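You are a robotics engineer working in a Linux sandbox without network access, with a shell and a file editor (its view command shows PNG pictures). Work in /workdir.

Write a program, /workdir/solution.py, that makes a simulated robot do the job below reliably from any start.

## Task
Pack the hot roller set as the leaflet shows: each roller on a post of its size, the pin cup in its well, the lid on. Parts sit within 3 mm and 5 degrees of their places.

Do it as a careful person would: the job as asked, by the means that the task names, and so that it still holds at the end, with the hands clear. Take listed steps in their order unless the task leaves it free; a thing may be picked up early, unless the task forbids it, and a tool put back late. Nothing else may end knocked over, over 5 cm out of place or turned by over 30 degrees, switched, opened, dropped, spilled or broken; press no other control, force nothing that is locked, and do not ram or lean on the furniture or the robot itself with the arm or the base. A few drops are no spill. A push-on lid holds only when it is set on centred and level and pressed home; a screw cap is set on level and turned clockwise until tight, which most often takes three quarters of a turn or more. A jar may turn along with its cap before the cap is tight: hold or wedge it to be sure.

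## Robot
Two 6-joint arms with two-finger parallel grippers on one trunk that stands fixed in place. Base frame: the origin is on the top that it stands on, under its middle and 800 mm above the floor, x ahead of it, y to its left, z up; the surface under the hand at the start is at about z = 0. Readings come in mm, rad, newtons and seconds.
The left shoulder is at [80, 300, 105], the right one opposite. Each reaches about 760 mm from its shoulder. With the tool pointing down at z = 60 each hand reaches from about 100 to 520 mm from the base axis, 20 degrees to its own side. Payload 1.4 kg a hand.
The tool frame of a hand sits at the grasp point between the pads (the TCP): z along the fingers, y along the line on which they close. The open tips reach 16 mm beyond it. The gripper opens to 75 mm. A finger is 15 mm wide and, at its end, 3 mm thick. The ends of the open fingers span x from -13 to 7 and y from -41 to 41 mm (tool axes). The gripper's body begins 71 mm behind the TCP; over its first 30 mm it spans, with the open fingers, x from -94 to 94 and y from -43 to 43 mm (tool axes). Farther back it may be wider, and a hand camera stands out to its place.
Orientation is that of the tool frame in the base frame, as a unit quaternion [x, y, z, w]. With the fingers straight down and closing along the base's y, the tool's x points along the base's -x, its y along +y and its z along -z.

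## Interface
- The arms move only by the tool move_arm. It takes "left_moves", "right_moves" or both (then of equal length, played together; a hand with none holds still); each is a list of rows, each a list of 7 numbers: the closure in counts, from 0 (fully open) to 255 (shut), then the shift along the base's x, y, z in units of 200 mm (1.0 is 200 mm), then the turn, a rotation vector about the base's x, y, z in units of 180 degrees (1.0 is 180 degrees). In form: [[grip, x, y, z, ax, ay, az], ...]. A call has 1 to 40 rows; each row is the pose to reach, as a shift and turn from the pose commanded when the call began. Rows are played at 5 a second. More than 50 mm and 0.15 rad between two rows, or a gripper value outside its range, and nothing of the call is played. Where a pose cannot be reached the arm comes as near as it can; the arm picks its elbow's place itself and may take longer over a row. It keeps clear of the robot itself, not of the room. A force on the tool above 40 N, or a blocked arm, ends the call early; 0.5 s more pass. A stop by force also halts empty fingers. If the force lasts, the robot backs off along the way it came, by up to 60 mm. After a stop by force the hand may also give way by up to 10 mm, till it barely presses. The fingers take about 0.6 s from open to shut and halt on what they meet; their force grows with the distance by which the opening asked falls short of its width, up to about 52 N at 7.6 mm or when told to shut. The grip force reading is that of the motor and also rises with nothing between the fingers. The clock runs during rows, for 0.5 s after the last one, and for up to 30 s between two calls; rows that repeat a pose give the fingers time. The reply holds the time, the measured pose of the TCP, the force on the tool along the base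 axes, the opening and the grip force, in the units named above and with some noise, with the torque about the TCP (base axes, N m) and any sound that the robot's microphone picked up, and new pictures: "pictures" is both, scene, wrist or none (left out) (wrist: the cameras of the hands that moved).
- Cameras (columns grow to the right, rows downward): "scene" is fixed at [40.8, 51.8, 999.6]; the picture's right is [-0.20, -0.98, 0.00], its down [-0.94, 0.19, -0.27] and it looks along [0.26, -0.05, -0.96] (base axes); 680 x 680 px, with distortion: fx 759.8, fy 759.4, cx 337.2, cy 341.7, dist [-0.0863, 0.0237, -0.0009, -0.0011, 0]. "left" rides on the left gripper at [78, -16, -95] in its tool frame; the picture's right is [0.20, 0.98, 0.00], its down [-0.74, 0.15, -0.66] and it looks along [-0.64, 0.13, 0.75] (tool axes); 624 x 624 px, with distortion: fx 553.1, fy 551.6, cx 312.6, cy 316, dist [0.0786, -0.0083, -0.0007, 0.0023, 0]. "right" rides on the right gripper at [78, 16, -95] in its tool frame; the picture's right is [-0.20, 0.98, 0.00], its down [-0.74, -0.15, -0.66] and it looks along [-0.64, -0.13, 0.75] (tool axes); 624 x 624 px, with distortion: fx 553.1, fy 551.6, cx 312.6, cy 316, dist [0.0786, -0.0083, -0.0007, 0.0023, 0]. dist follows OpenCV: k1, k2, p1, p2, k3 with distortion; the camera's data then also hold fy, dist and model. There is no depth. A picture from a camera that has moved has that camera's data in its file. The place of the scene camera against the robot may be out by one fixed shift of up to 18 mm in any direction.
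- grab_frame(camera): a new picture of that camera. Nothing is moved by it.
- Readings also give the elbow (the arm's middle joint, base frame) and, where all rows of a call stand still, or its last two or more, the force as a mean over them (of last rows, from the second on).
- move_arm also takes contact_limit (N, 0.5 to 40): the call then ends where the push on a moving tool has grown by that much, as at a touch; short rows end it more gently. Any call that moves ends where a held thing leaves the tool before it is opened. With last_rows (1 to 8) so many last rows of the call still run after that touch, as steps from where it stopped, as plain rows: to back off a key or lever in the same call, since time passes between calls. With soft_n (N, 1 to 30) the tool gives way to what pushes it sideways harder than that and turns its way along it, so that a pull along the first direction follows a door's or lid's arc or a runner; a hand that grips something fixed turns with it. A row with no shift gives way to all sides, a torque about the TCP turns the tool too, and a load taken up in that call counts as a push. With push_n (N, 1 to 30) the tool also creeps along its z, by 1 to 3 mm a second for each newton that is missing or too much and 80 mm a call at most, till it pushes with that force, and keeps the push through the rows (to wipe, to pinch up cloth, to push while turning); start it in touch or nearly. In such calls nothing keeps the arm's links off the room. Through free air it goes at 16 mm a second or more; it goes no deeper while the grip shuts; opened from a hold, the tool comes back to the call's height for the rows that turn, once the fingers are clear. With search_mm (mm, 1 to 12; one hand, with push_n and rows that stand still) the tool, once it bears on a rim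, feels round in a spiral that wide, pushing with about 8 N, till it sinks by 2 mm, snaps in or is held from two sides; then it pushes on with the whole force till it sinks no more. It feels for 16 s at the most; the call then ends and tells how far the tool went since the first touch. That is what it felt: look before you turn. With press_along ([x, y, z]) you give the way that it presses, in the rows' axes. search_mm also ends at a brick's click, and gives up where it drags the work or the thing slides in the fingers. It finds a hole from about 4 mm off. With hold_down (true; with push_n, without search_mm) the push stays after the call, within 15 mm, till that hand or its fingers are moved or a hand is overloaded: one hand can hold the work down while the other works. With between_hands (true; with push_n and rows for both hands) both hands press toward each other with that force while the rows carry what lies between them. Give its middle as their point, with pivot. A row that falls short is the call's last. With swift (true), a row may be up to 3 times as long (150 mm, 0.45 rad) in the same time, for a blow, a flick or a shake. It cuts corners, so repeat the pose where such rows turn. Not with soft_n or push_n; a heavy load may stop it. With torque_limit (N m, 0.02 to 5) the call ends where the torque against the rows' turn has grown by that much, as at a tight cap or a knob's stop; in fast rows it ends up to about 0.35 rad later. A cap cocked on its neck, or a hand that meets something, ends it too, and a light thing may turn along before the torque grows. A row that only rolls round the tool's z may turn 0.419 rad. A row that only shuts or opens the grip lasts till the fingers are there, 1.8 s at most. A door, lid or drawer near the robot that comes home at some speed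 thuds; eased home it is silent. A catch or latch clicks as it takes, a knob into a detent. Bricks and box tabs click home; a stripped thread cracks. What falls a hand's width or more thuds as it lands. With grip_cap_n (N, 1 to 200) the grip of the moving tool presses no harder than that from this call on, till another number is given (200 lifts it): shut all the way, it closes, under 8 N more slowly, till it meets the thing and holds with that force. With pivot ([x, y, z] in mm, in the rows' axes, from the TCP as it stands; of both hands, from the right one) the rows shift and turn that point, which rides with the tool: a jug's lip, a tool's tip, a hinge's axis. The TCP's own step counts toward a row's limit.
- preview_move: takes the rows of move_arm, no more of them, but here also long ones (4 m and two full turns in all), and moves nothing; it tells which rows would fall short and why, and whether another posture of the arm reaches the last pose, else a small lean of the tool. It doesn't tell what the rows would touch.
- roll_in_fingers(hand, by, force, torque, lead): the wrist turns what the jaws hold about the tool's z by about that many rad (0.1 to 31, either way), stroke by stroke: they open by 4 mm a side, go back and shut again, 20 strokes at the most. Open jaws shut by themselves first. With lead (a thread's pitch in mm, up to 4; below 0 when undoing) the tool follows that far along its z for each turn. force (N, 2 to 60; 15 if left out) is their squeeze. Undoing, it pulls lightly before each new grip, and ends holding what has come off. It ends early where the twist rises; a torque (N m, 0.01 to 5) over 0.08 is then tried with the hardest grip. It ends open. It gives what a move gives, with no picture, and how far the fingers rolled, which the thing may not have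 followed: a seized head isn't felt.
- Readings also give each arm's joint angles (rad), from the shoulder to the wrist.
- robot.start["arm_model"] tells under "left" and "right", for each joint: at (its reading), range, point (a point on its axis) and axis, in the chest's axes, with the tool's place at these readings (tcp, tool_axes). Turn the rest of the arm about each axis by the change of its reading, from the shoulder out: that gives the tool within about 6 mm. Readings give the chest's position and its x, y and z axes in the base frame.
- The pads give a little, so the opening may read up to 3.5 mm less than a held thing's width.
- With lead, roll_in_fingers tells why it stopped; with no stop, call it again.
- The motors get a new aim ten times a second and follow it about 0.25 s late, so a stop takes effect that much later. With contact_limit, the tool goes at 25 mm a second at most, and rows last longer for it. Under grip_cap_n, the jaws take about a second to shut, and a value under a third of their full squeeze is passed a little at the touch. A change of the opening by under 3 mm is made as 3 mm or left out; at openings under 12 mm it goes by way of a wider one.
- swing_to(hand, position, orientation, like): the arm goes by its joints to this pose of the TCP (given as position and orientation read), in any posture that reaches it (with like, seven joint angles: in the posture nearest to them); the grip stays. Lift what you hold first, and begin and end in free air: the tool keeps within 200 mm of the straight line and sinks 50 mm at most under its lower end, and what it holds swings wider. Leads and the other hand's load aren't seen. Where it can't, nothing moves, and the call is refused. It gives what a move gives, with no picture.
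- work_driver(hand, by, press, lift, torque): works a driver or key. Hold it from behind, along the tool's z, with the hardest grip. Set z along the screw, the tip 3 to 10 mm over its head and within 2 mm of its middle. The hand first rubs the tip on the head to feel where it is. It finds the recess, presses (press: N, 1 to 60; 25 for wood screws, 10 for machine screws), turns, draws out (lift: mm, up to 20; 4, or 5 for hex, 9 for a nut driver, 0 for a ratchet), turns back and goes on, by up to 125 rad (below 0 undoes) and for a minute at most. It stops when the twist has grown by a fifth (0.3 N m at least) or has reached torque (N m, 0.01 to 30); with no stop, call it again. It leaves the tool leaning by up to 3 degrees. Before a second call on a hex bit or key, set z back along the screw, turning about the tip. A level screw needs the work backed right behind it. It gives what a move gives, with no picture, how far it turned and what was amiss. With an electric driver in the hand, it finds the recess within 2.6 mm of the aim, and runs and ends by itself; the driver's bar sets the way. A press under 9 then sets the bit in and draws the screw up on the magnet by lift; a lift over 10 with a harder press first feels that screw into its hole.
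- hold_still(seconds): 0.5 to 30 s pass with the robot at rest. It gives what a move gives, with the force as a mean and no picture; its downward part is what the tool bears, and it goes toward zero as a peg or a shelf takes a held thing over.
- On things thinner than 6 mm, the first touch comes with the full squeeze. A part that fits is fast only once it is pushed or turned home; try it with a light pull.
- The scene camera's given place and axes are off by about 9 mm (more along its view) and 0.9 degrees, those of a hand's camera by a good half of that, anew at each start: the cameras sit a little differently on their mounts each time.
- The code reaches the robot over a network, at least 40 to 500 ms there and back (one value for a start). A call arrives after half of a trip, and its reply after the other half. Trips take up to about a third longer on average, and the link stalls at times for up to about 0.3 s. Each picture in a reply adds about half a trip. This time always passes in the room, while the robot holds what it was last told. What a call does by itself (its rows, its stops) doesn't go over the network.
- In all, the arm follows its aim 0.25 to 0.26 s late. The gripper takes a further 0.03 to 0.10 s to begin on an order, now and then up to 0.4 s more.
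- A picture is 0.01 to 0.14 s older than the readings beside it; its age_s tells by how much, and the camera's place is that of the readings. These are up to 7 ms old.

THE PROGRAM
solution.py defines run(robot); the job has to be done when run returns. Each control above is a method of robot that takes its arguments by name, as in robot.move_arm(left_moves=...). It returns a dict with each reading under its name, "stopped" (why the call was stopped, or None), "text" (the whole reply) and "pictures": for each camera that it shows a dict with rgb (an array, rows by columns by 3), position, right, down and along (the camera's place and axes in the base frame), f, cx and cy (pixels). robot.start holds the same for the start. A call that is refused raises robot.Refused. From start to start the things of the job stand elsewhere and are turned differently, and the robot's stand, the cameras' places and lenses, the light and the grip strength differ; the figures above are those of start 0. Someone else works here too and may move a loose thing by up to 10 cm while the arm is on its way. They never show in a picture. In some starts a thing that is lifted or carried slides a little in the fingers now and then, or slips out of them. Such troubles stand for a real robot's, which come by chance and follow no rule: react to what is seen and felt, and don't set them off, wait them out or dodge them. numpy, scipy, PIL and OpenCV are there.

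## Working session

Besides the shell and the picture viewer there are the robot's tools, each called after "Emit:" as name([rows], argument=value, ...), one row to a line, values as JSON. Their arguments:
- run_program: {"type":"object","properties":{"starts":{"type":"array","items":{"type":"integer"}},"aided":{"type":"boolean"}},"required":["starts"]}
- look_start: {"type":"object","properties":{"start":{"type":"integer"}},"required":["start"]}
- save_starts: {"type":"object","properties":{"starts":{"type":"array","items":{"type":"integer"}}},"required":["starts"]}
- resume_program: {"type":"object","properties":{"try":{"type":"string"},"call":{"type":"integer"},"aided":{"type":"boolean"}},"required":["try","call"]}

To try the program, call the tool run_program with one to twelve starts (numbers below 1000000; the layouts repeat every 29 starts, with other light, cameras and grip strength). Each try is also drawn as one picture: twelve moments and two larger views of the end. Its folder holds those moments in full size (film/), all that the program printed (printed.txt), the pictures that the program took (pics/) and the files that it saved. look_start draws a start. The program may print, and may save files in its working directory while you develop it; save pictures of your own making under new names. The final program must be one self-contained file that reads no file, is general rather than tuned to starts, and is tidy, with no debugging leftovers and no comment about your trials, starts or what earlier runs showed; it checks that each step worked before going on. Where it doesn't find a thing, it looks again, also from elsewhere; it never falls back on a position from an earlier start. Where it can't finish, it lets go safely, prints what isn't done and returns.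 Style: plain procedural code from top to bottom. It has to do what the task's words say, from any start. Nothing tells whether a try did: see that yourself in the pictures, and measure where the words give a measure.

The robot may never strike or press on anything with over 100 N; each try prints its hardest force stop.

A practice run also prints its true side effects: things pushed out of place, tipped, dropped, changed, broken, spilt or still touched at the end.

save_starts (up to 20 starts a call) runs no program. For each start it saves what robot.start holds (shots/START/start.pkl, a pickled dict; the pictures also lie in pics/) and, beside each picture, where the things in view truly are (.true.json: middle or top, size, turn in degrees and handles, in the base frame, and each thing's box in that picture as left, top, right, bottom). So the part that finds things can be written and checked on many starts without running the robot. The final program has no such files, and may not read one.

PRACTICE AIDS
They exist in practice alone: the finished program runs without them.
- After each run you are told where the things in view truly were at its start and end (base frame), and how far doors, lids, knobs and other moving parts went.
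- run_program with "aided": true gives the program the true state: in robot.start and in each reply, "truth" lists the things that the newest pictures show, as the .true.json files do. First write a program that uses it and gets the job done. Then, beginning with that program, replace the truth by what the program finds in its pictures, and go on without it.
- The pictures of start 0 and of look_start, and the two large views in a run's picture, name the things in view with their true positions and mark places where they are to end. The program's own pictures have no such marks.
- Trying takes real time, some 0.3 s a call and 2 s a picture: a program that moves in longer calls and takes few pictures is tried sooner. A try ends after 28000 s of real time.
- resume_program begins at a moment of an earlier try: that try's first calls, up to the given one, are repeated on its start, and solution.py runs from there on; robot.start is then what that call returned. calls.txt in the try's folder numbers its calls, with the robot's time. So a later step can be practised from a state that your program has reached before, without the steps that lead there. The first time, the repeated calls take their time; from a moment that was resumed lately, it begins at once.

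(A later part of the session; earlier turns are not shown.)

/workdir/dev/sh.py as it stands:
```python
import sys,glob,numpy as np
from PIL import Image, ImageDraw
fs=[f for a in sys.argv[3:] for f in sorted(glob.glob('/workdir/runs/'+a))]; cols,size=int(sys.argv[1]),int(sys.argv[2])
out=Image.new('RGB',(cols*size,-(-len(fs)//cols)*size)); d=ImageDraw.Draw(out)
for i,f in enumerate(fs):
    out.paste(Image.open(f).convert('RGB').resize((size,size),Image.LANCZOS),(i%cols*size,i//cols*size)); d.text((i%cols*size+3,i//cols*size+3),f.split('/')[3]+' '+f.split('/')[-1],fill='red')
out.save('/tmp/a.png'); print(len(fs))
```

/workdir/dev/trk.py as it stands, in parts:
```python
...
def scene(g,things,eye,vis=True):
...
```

View /workdir/start0/pics/000_scene.png

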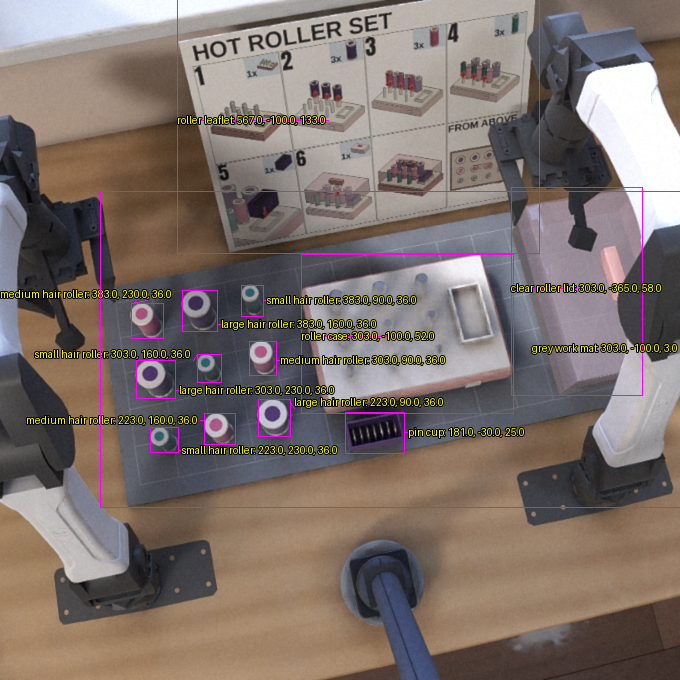

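```bash
cd /workdir/dev && cat tu.py; cat ../runs/010_start10/trace.txt | cut -c1-200 | head -40; cat ../runs/010_start27/trace.txt | cut -c1-200 | head -20; python3 sh.py 3 560 '010_start10/pics/*scene*' '010_start27/pics/*right*' '010_start27/pics/*left*'; ls ../runs/010_start10/pics ../runs/010_start27/pics
```

```text
from PIL import Image, ImageDraw
import pickle, time, json, glob
np.set_printoptions(precision=2,suppress=True,linewidth=190)
def truth_poses(truth):
    out={}; n={k:0 for k in SIZES}
    for t in truth:
        if 'size' not in t: continue
        p=np.array(t['centre'],float); nm=t['name']; yaw=np.radians(t['yaw'])
        if nm=='roller case': out['case']=pose((p[0],p[1],5),(0,0,yaw+np.pi/2))
        if 'mat' in nm: out['mat']=pose((p[0],p[1],5),(0,0,yaw+np.pi/2))
        if 'hair roller' in nm:
            k=kind_of(nm); n[k]+=1
            if t['tilt']<3: out[f'{k} roller {n[k]}']=pose((p[0],p[1],t['foot_top_z'][0]))
        if nm=='pin cup': out['cup']=pose((p[0],p[1],p[2]-20),(0,0,yaw+np.pi/2))
        if 'lid' in nm: out['lid']=pose((p[0],p[1],p[2]-53),(0,0,yaw))
    return out
def overlay(view,rgb,names=None,k=1.5,poses={}):
    im=cv2.resize(rgb,None,fx=k,fy=k,interpolation=cv2.INTER_CUBIC)
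    for name in names or [n for n in S.frames if n in THINGS or n+' camera'==view.camera]:
        seen=poses.get(name,relation(view.camera,name)[0]); e,uv,nrm,_=edges_in_sight(view,name,seen,blockers(view,name))
        for u,n in zip(uv,nrm):
            t=n[::-1]*(1,-1)*1.5; a=((u+.5)*k-.5+t)*16; b=((u+.5)*k-.5-t)*16
            cv2.line(im,tuple(a.astype(int)),tuple(b.astype(int)),(0,255,0),1,cv2.LINE_AA,4)
    return im
def sheet(ims,cols,path='/tmp/a.png',size=None,labels=None):
    size=size or ims[0].shape[0]; rows=-(-len(ims)//cols); out=Image.new('RGB',(cols*size,rows*size)); d=ImageDraw.Draw(out)
    for i,im in enumerate(ims):
        out.paste(Image.fromarray(im).resize((size,size),Image.LANCZOS),(i%cols*size,i//cols*size))
        if labels: d.text((i%cols*size+3,i//cols*size+3),str(labels[i]),fill='yellow')
    out.save(path)
def fmt(m): return 'None' if m is None else f"n{m.count} q{m.support:.2f} w{m.weakest:.2f} c{-1 if m.colour is None else m.colour:.2f}"
def tw(T): v=to_twist(T); return np.r_[v[:3],np.degrees(v[3:])]
[0] stock scene camera missing ['lid'] True
[1] travel left [191.9 488.4 195. ] err [-1.  -0.2  0.6 -0.4  0.1  0.1] F[0.7 0.4 0.7] w74.9 t12.9
[2] travel right [ 191.9 -488.4  195. ] err [-1.4  1.1  0.7  0.1 -0.2 -0.5] F[-0.4  1.5 -1. ] w74.9 t16.7
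[3] stock scene camera missing ['lid'] True
[3] plan cup [ 37.3 143.   -0. ] right cost 1.8 gap 9 pitch 5 None
[4] travel right [246.5 -27.3 190. ] err [-0.3  0.1 -2.3 -0.2  0.4  0.3] F[0.6 0.8 1.1] w74.9 t24.6
[5] look right ok ce mt l1 l3 m2 m3 s3 BAD 
[6] travel right [320.7  -6.3 190. ] err [-0.3  1.2 -1.7  0.   0.2 -0.1] F[0.1 0.  0. ] w74.9 t28.5
[7] look right ok ce mt l1 l2 l3 m1 m2 m3 s1 s2 s3 BAD 
[8] travel right [234.1 101.2 160. ] err [-0.2 -1.   0.6 -0.2  0.5 -0. ] F[-0.7 -0.5  0. ] w74.9 t33.6
[9] look right ok ce mt l3 m3 s3 BAD 
[9] plan cup [ 35.6 137.   -0. ] right cost 1.0 gap 9 pitch 5 None
[10] TEXT right hand out of reach, approached as far as the arm can: row 13 (row 13: the arm would meet the other arm; short by 10.0 mm and 0.052 rad)
[10] SETBACK in travel out of reach
[10] Traceback (most recent call last):
  File "solution.py", line 1423, in run
    try: _run(_Rob(robot))
         ~~~~^^^^^^^^^^^^^
  File "solution.py", line 1356, in run
    pack('cup'); pack('lid')
    ~~~~^^^^^^^
  File "solution.py", line 1326, in pack
    take(job)
    ~~~~^^^^^
  File "solution.py", line 1388, in g
    try: r = f(*a, **k)
             ~^^^^^^^^^
  File "solution.py", line 1186, in take
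    travel(hand, raised(planned, APPROACH))
    ~~~~~~^^^^^^^^^^^^^^^^^^^^^^^^^^^^^^^^^
  File "solution.py", line 1388, in g
    try: r = f(*a, **k)
             ~^^^^^^^^^
  File "solution.py", line 1024, in travel
    play(hand, path[first:first + 30])
    ~~~~^^^^^^^^^^^^^^^^^^^^^^^^^^^^^^
  File "solution.py", line 924, in play
    raise Setback(trouble)
<run_path>.Setback: out of reach

[0] stock scene camera missing ['lid'] True
[1] travel left [191.8 488.5 195. ] err [-0.1 -1.4  1.9 -0.2 -0.6  0.1] F[ 0.4  0.1 -0.2] w74.9 t11.4
[2] travel right [ 191.8 -488.3  195. ] err [-0.9  2.   1.1  0.2 -0.3 -0.5] F[-0.1  0.6 -0.7] w74.9 t15.2
[3] stock scene camera missing [] True
[3] plan cup [122.6  75.1  -0.8] right cost 1.8 gap 9 pitch 0 None
[4] travel right [ 275.1 -187.7  160. ] err [-0.3 -0.3 -2.6 -0.1  0.5  0.4] F[ 0.1 -0.2 -0.9] w74.9 t21.9
[5] look right ok  BAD ce:433/.09/.07/.8 mt:67/.39/.12/-1.0
[6] travel right [263.1 -92.6 160. ] err [-0.3  0.1 -0.7 -0.2  0.2 -0.3] F[-2.1 -2.3 -2.7] w74.9 t25.0
[7] look right ok  BAD ce:458/.06/.05/.9 mt:68/.18/.08/-1.0 m2:51/.21/.10/.4 s3:81/.32/.20/.6
[8] travel right [ 312.1 -118.   160. ] err [ 0.2 -0.6 -0.3  0.2  0.4  0.2] F[-0.5 -0.3 -0.7] w74.9 t30.7
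[9] look right ok  BAD ce:392/.08/.06/.8 mt:141/.07/.04/-1.0 l1:62/.28/.21/.5 l2:104/.29/.21/.6 m2:141/.20/.17/.6 s1:105/.27/.25/.7 s3:108/.32/.23/.8
[10] travel right [ 289.  -275.7  160. ] err [ 1.  -1.  -0.4  0.3  0.  -0.2] F[-0.1  0.9  0.5] w74.9 t35.0
[11] look right ok  BAD ce:389/.12/.10/.6 mt:135/.41/.20/-1.0 ld:32/.54/.50/.0
[12] travel right [ 257.  -230.5  160. ] err [-2.  -0.4  0.5 -0.2  0.3  0. ] F[-0.5 -0.6 -0.4] w74.9 t40.5
[13] look right ok  BAD ce:272/.08/.06/.8 mt:64/.18/.04/-1.0 ld:69/.05/.03/.0
[14] travel right [ 283.6 -113.   160. ] err [ 0.3 -0.6 -1.1 -0.1  0.2  0.3] F[-0.2 -0.6 -0.6] w74.9 t45.4
[15] look right ok  BAD ce:316/.06/.04/1.0 mt:103/.24/.07/-1.0 l1:98/.20/.18/.4 m2:100/.21/.14/.6 s1:64/.34/.21/.7 s3:141/.37/.35/.8
[16] travel right [ 302.  -198.4  160. ] err [ 0.7  1.3  1.8  0.4 -0.3  0.2] F[-0.4 -0.1 -0.1] w74.9 t48.9
[17] look right ok  BAD ce:451/.11/.08/.8 mt:152/.28/.09/-1.0 l1:37/.46/.37/.8 l2:145/.41/.36/.8 s3:126/.42/.38/.9
[18] travel right [ 265.9 -258.2  160. ] err [ 0.7  0.7  0.2 -0.4 -0.2 -0.4] F[0.7 0.9 0.5] w74.9 t53.6
../runs/010_start10/pics:
000_left.json
000_left.png
000_right.json
000_right.png
000_scene.json
000_scene.png
004_scene.json
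004_scene.png
007_right.json
007_right.png
009_right.json
009_right.png
012_right.json
012_right.png

../runs/010_start27/pics:
000_left.json
000_left.png
000_right.json
000_right.png
000_scene.json
000_scene.png
004_scene.json
004_scene.png
007_right.json
007_right.png
009_right.json
009_right.png
012_right.json
012_right.png
014_right.json
014_right.png
017_right.json
017_right.png
019_right.json
019_right.png
022_right.json
022_right.png
025_right.json
025_right.png
027_right.json
027_right.pngTraceback (most recent call last):
  File "/workdir/dev/sh.py", line 6, in <module>
    out.paste(Image.open(f).convert('RGB').resize((size,size),Image.LANCZOS),(i%cols*size,i//cols*size)); d.text((i%cols*size+3,i//cols*size+3),f.split('/')[3]+' '+f.split('/')[-1],fill='red')
              ~~~~~~~~~~^^^
    raise UnidentifiedImageError(msg)
PIL.UnidentifiedImageError: cannot identify image file '/workdir/runs/010_start10/pics/000_scene.json'
```

View /tmp/a.png

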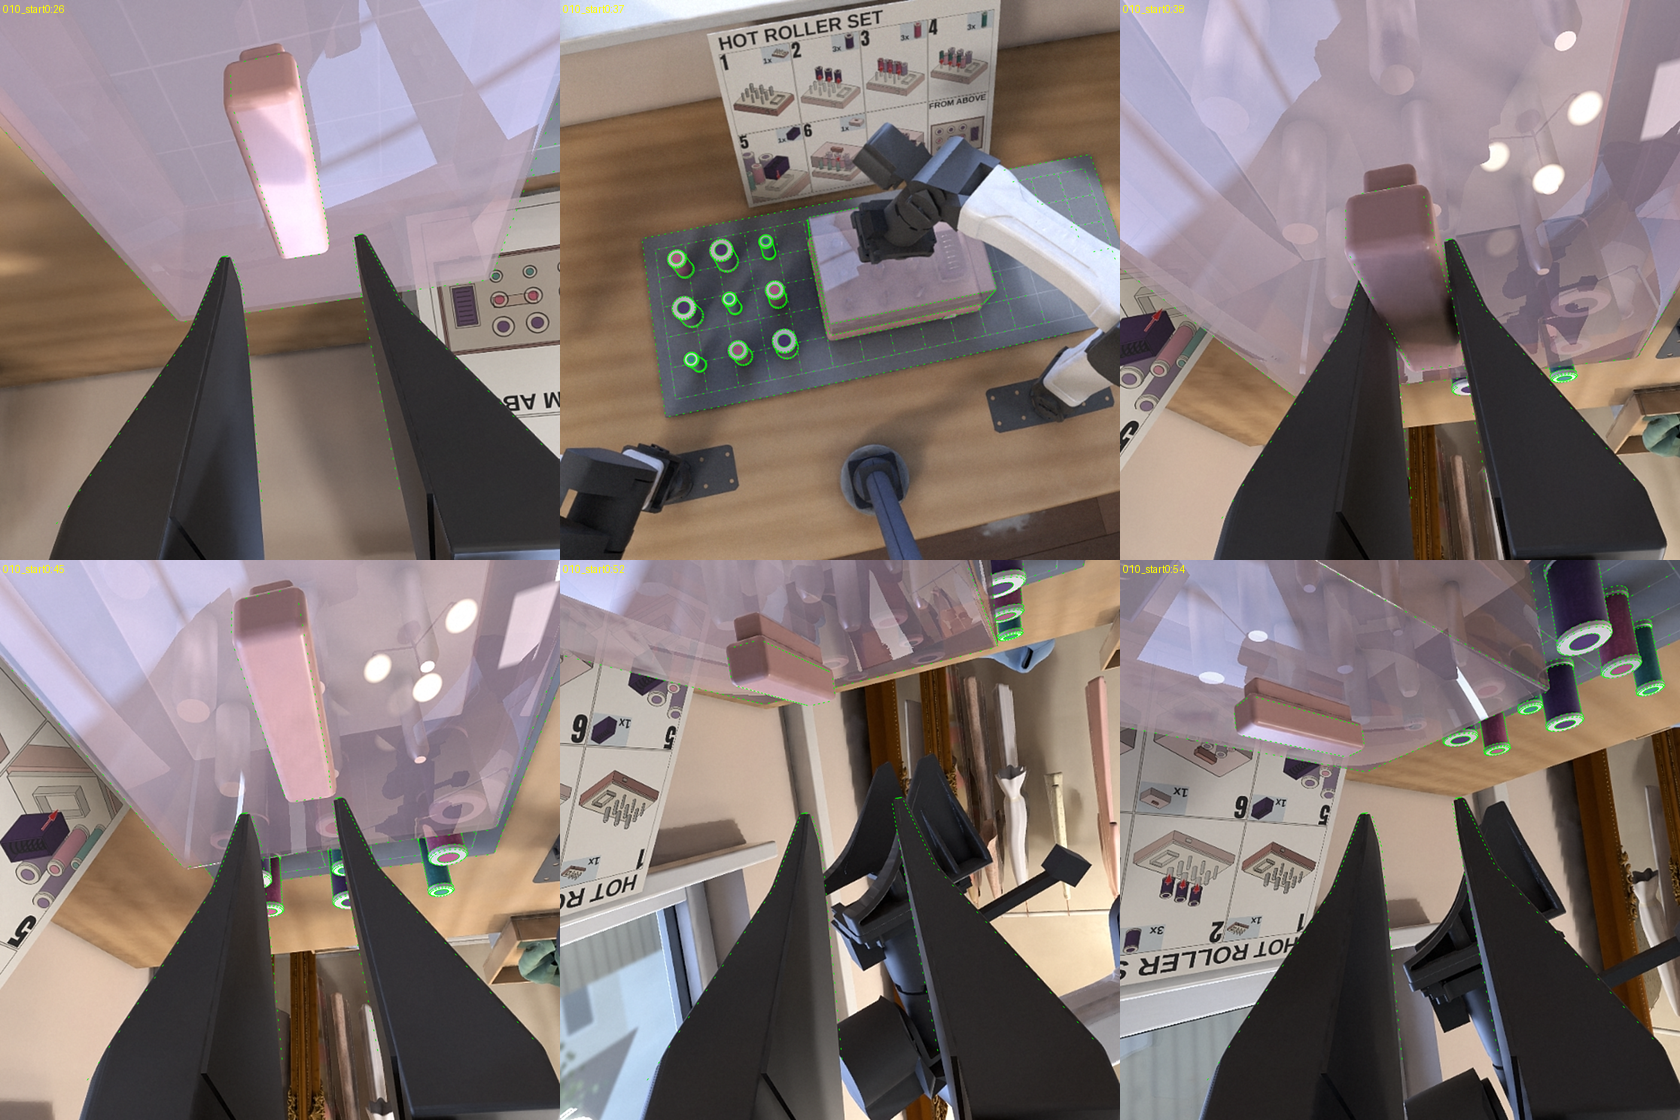

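```bash
cd /workdir/dev && python3 sh.py 3 520 '010_start10/pics/*scene.png' '010_start27/pics/000_right.png' '010_start27/pics/00[79]_right.png' '010_start27/pics/000_left.png'; cat ../runs/010_start27/pics/000_right.json | head -50 | tr -d '\n ' ; echo; cat ../runs/010_start10/pics/000_scene.json | tr -d '\n '
```

```text
6
{"position":[322.7,-279.6,216.3],"right":[0.2026,0.9792,0.0036],"down":[0.7564,-0.1588,0.6346],"along":[0.6219,-0.1259,-0.7729],"f":553.1,"cx":312.6,"cy":316.0,"fy":551.6,"dist":[0.0786,-0.0083,-0.0007,0.0023,0],"model":"radial","age_s":0.023}
{"position":[-111.0,-717.6,1008.8],"right":[0.8889,-0.4581,0.0],"down":[-0.3172,-0.6153,-0.7217],"along":[0.3306,0.6415,-0.6923],"f":825.0,"cx":337.2,"cy":341.7,"fy":824.6,"dist":[-0.0863,0.0237,-0.0009,-0.0011,0],"model":"radial","age_s":0.066}
```

View /tmp/a.png

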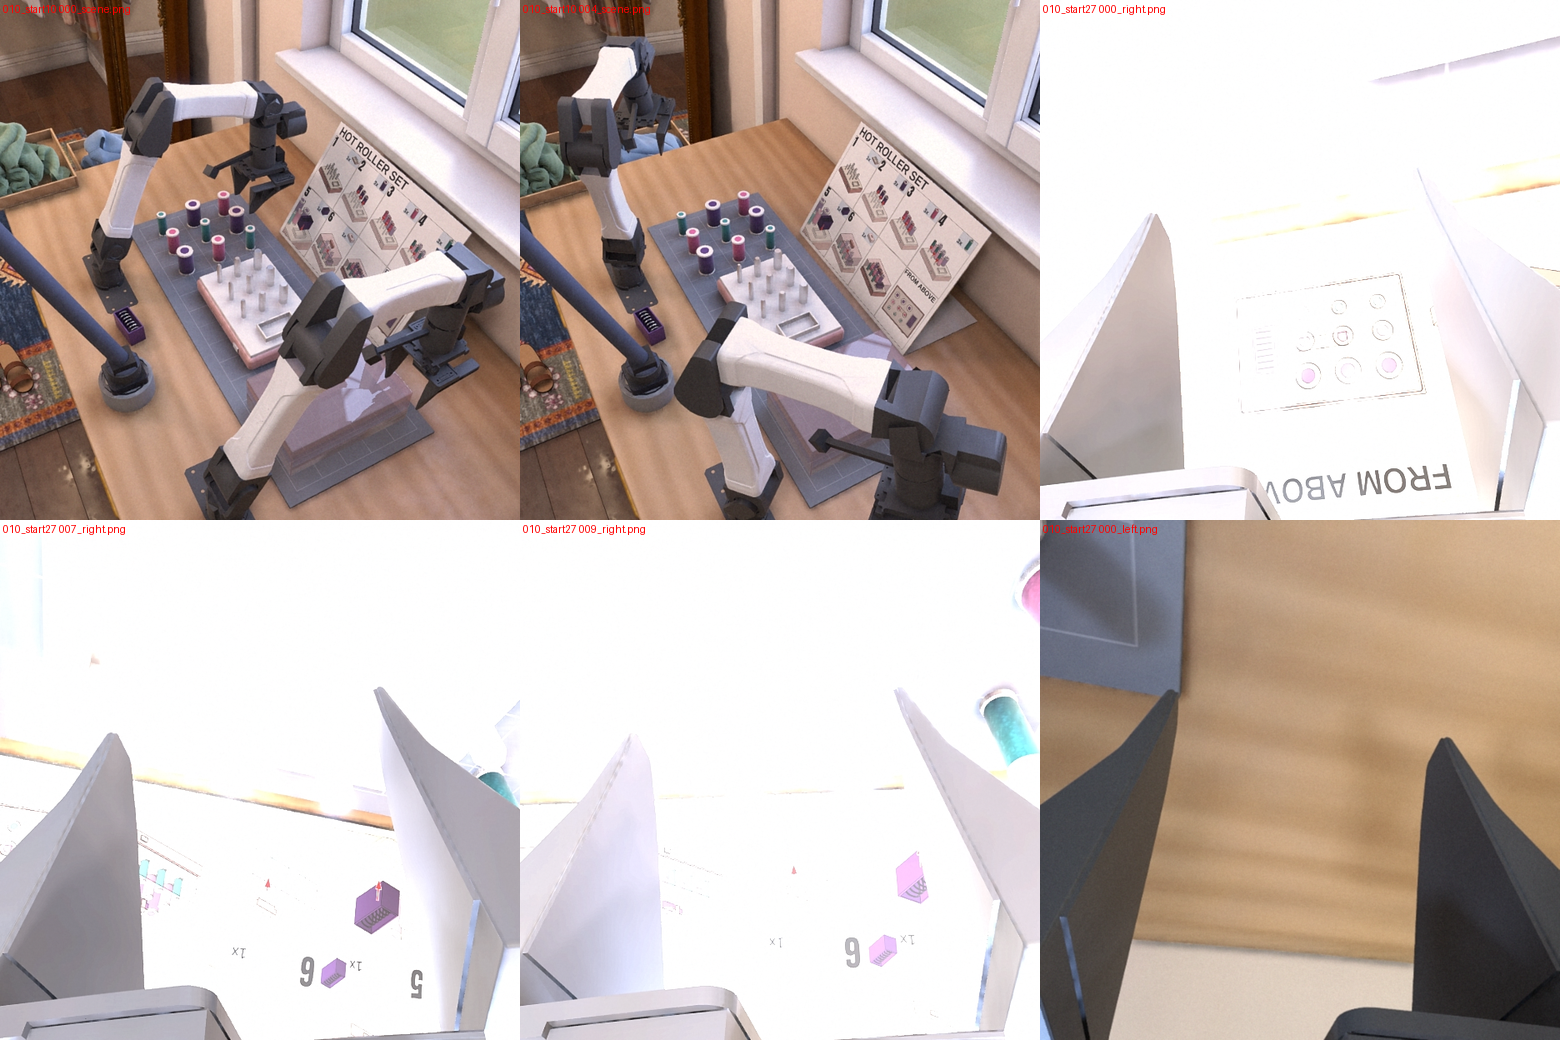

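```bash
cd /workdir/dev && cat > /tmp/q.py <<'E'
import json,glob,pickle,numpy as np
seen={}
for i in range(40):
    for f in glob.glob(f'../shots/{i}/pics/*.true.json'):
        for t in json.load(open(f))['things']:
            if any(k in t['name'] for k in ('roller','pin cup','work mat')): continue
            seen.setdefault(t['name'],[]).append((i,t.get('centre') or t.get('top'),t.get('size')))
for k,v in seen.items(): print(k,len(v),v[:3])
for i in range(40):
    s=pickle.load(open(f'../shots/{i}/start.pkl','rb')); print(i,np.round(s['pictures']['scene']['position']).astype(int).tolist(),end='; ')
print(s['arm_model']['left']['range'])
E
python3 /tmp/q.py | cut -c1-1300; python3 - <<'E'
import glob
from PIL import Image
out=Image.new('RGB',(1600,1200))
for n,i in enumerate([1,3,5,7,9,11,13,17,21,25,32,35]):
    out.paste(Image.open(glob.glob(f'/workdir/shots/{i}/pics/*scene.png')[0]).convert('RGB').resize((400,400),Image.LANCZOS),(n%4*400,n//4*400))
out.save('/tmp/a.png')
E
```

```text
second bench drawer 36 [(1, [108.0, -308.0, -127.0], None), (1, [108.0, -308.0, -127.0], None), (1, [108.0, -308.0, -127.0], None)]
first bench drawer 27 [(1, [108.0, 197.0, -127.0], None), (1, [108.0, 197.0, -127.0], None), (1, [108.0, 197.0, -127.0], None)]
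boot lace end 6 [(5, [544.0, -611.0, 181.0], None), (5, [544.0, -611.0, 181.0], None), (5, [544.0, -611.0, 181.0], None)]
blue shorts 6 [(8, [271.0, 675.0, -71.0], None), (8, [271.0, 675.0, -71.0], None), (8, [271.0, 675.0, -71.0], None)]
polish lid 12 [(13, [230.0, -640.0, 15.0], [81.0, 79.0, 11.0]), (13, [230.0, -640.0, 15.0], [81.0, 79.0, 11.0]), (13, [230.0, -640.0, 15.0], [81.0, 79.0, 11.0])]
polish tin 12 [(13, [230.0, -640.0, 8.0], [71.0, 71.0, 16.0]), (13, [230.0, -640.0, 8.0], [71.0, 71.0, 16.0]), (13, [230.0, -640.0, 8.0], [71.0, 71.0, 16.0])]
0 [41, 52, 1000]; 1 [-148, -12, 1354]; 2 [-17, -59, 1011]; 3 [12, -113, 1018]; 4 [-25, -116, 1010]; 5 [-345, -688, 1464]; 6 [68, -41, 992]; 7 [68, 181, 989]; 8 [-118, -120, 1031]; 9 [53, -290, 950]; 10 [-111, -718, 1009]; 11 [-126, 369, 808]; 12 [-122, 322, 849]; 13 [79, -74, 995]; 14 [-16, -142, 1012]; 15 [-36, -111, 1007]; 16 [21, 53, 978]; 17 [-178, -40, 1325]; 18 [-170, 49, 1326]; 19 [39, -83, 987]; 20 [-57, -91, 1000]; 21 [22, -54, 1025]; 22 [-49, 14, 974]; 23 [79, -228, 948]; 24 [62, -114, 1006]; 25 [-5, -12, 1007]; 26 [83, -37, 994]; 27 [-2, -142, 1018]; 28 [73, -158, 967]; 29 [-43, -164, 977]; 30 [-35, -161, 1024]; 31 [-165, 80, 1317]; 32 [-39, -18, 996]; 33 [-82, -77, 988]; 34 [91, -243, 956]; 35 [-369, 940, 1237]; 36 [-40, -178, 1001]; 37 [57, -86, 1077]; 38 [3, -61, 973]; 39 [-34, -130, 951]; [[-2.58309, 3.01942], [-1.53589, 2.05949], [0.0, 0.0], [0.03491, 3.05433], [-1.53589, 1.53589], [0.03491, 3.10669], [-2.05949, 2.05949]]
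```

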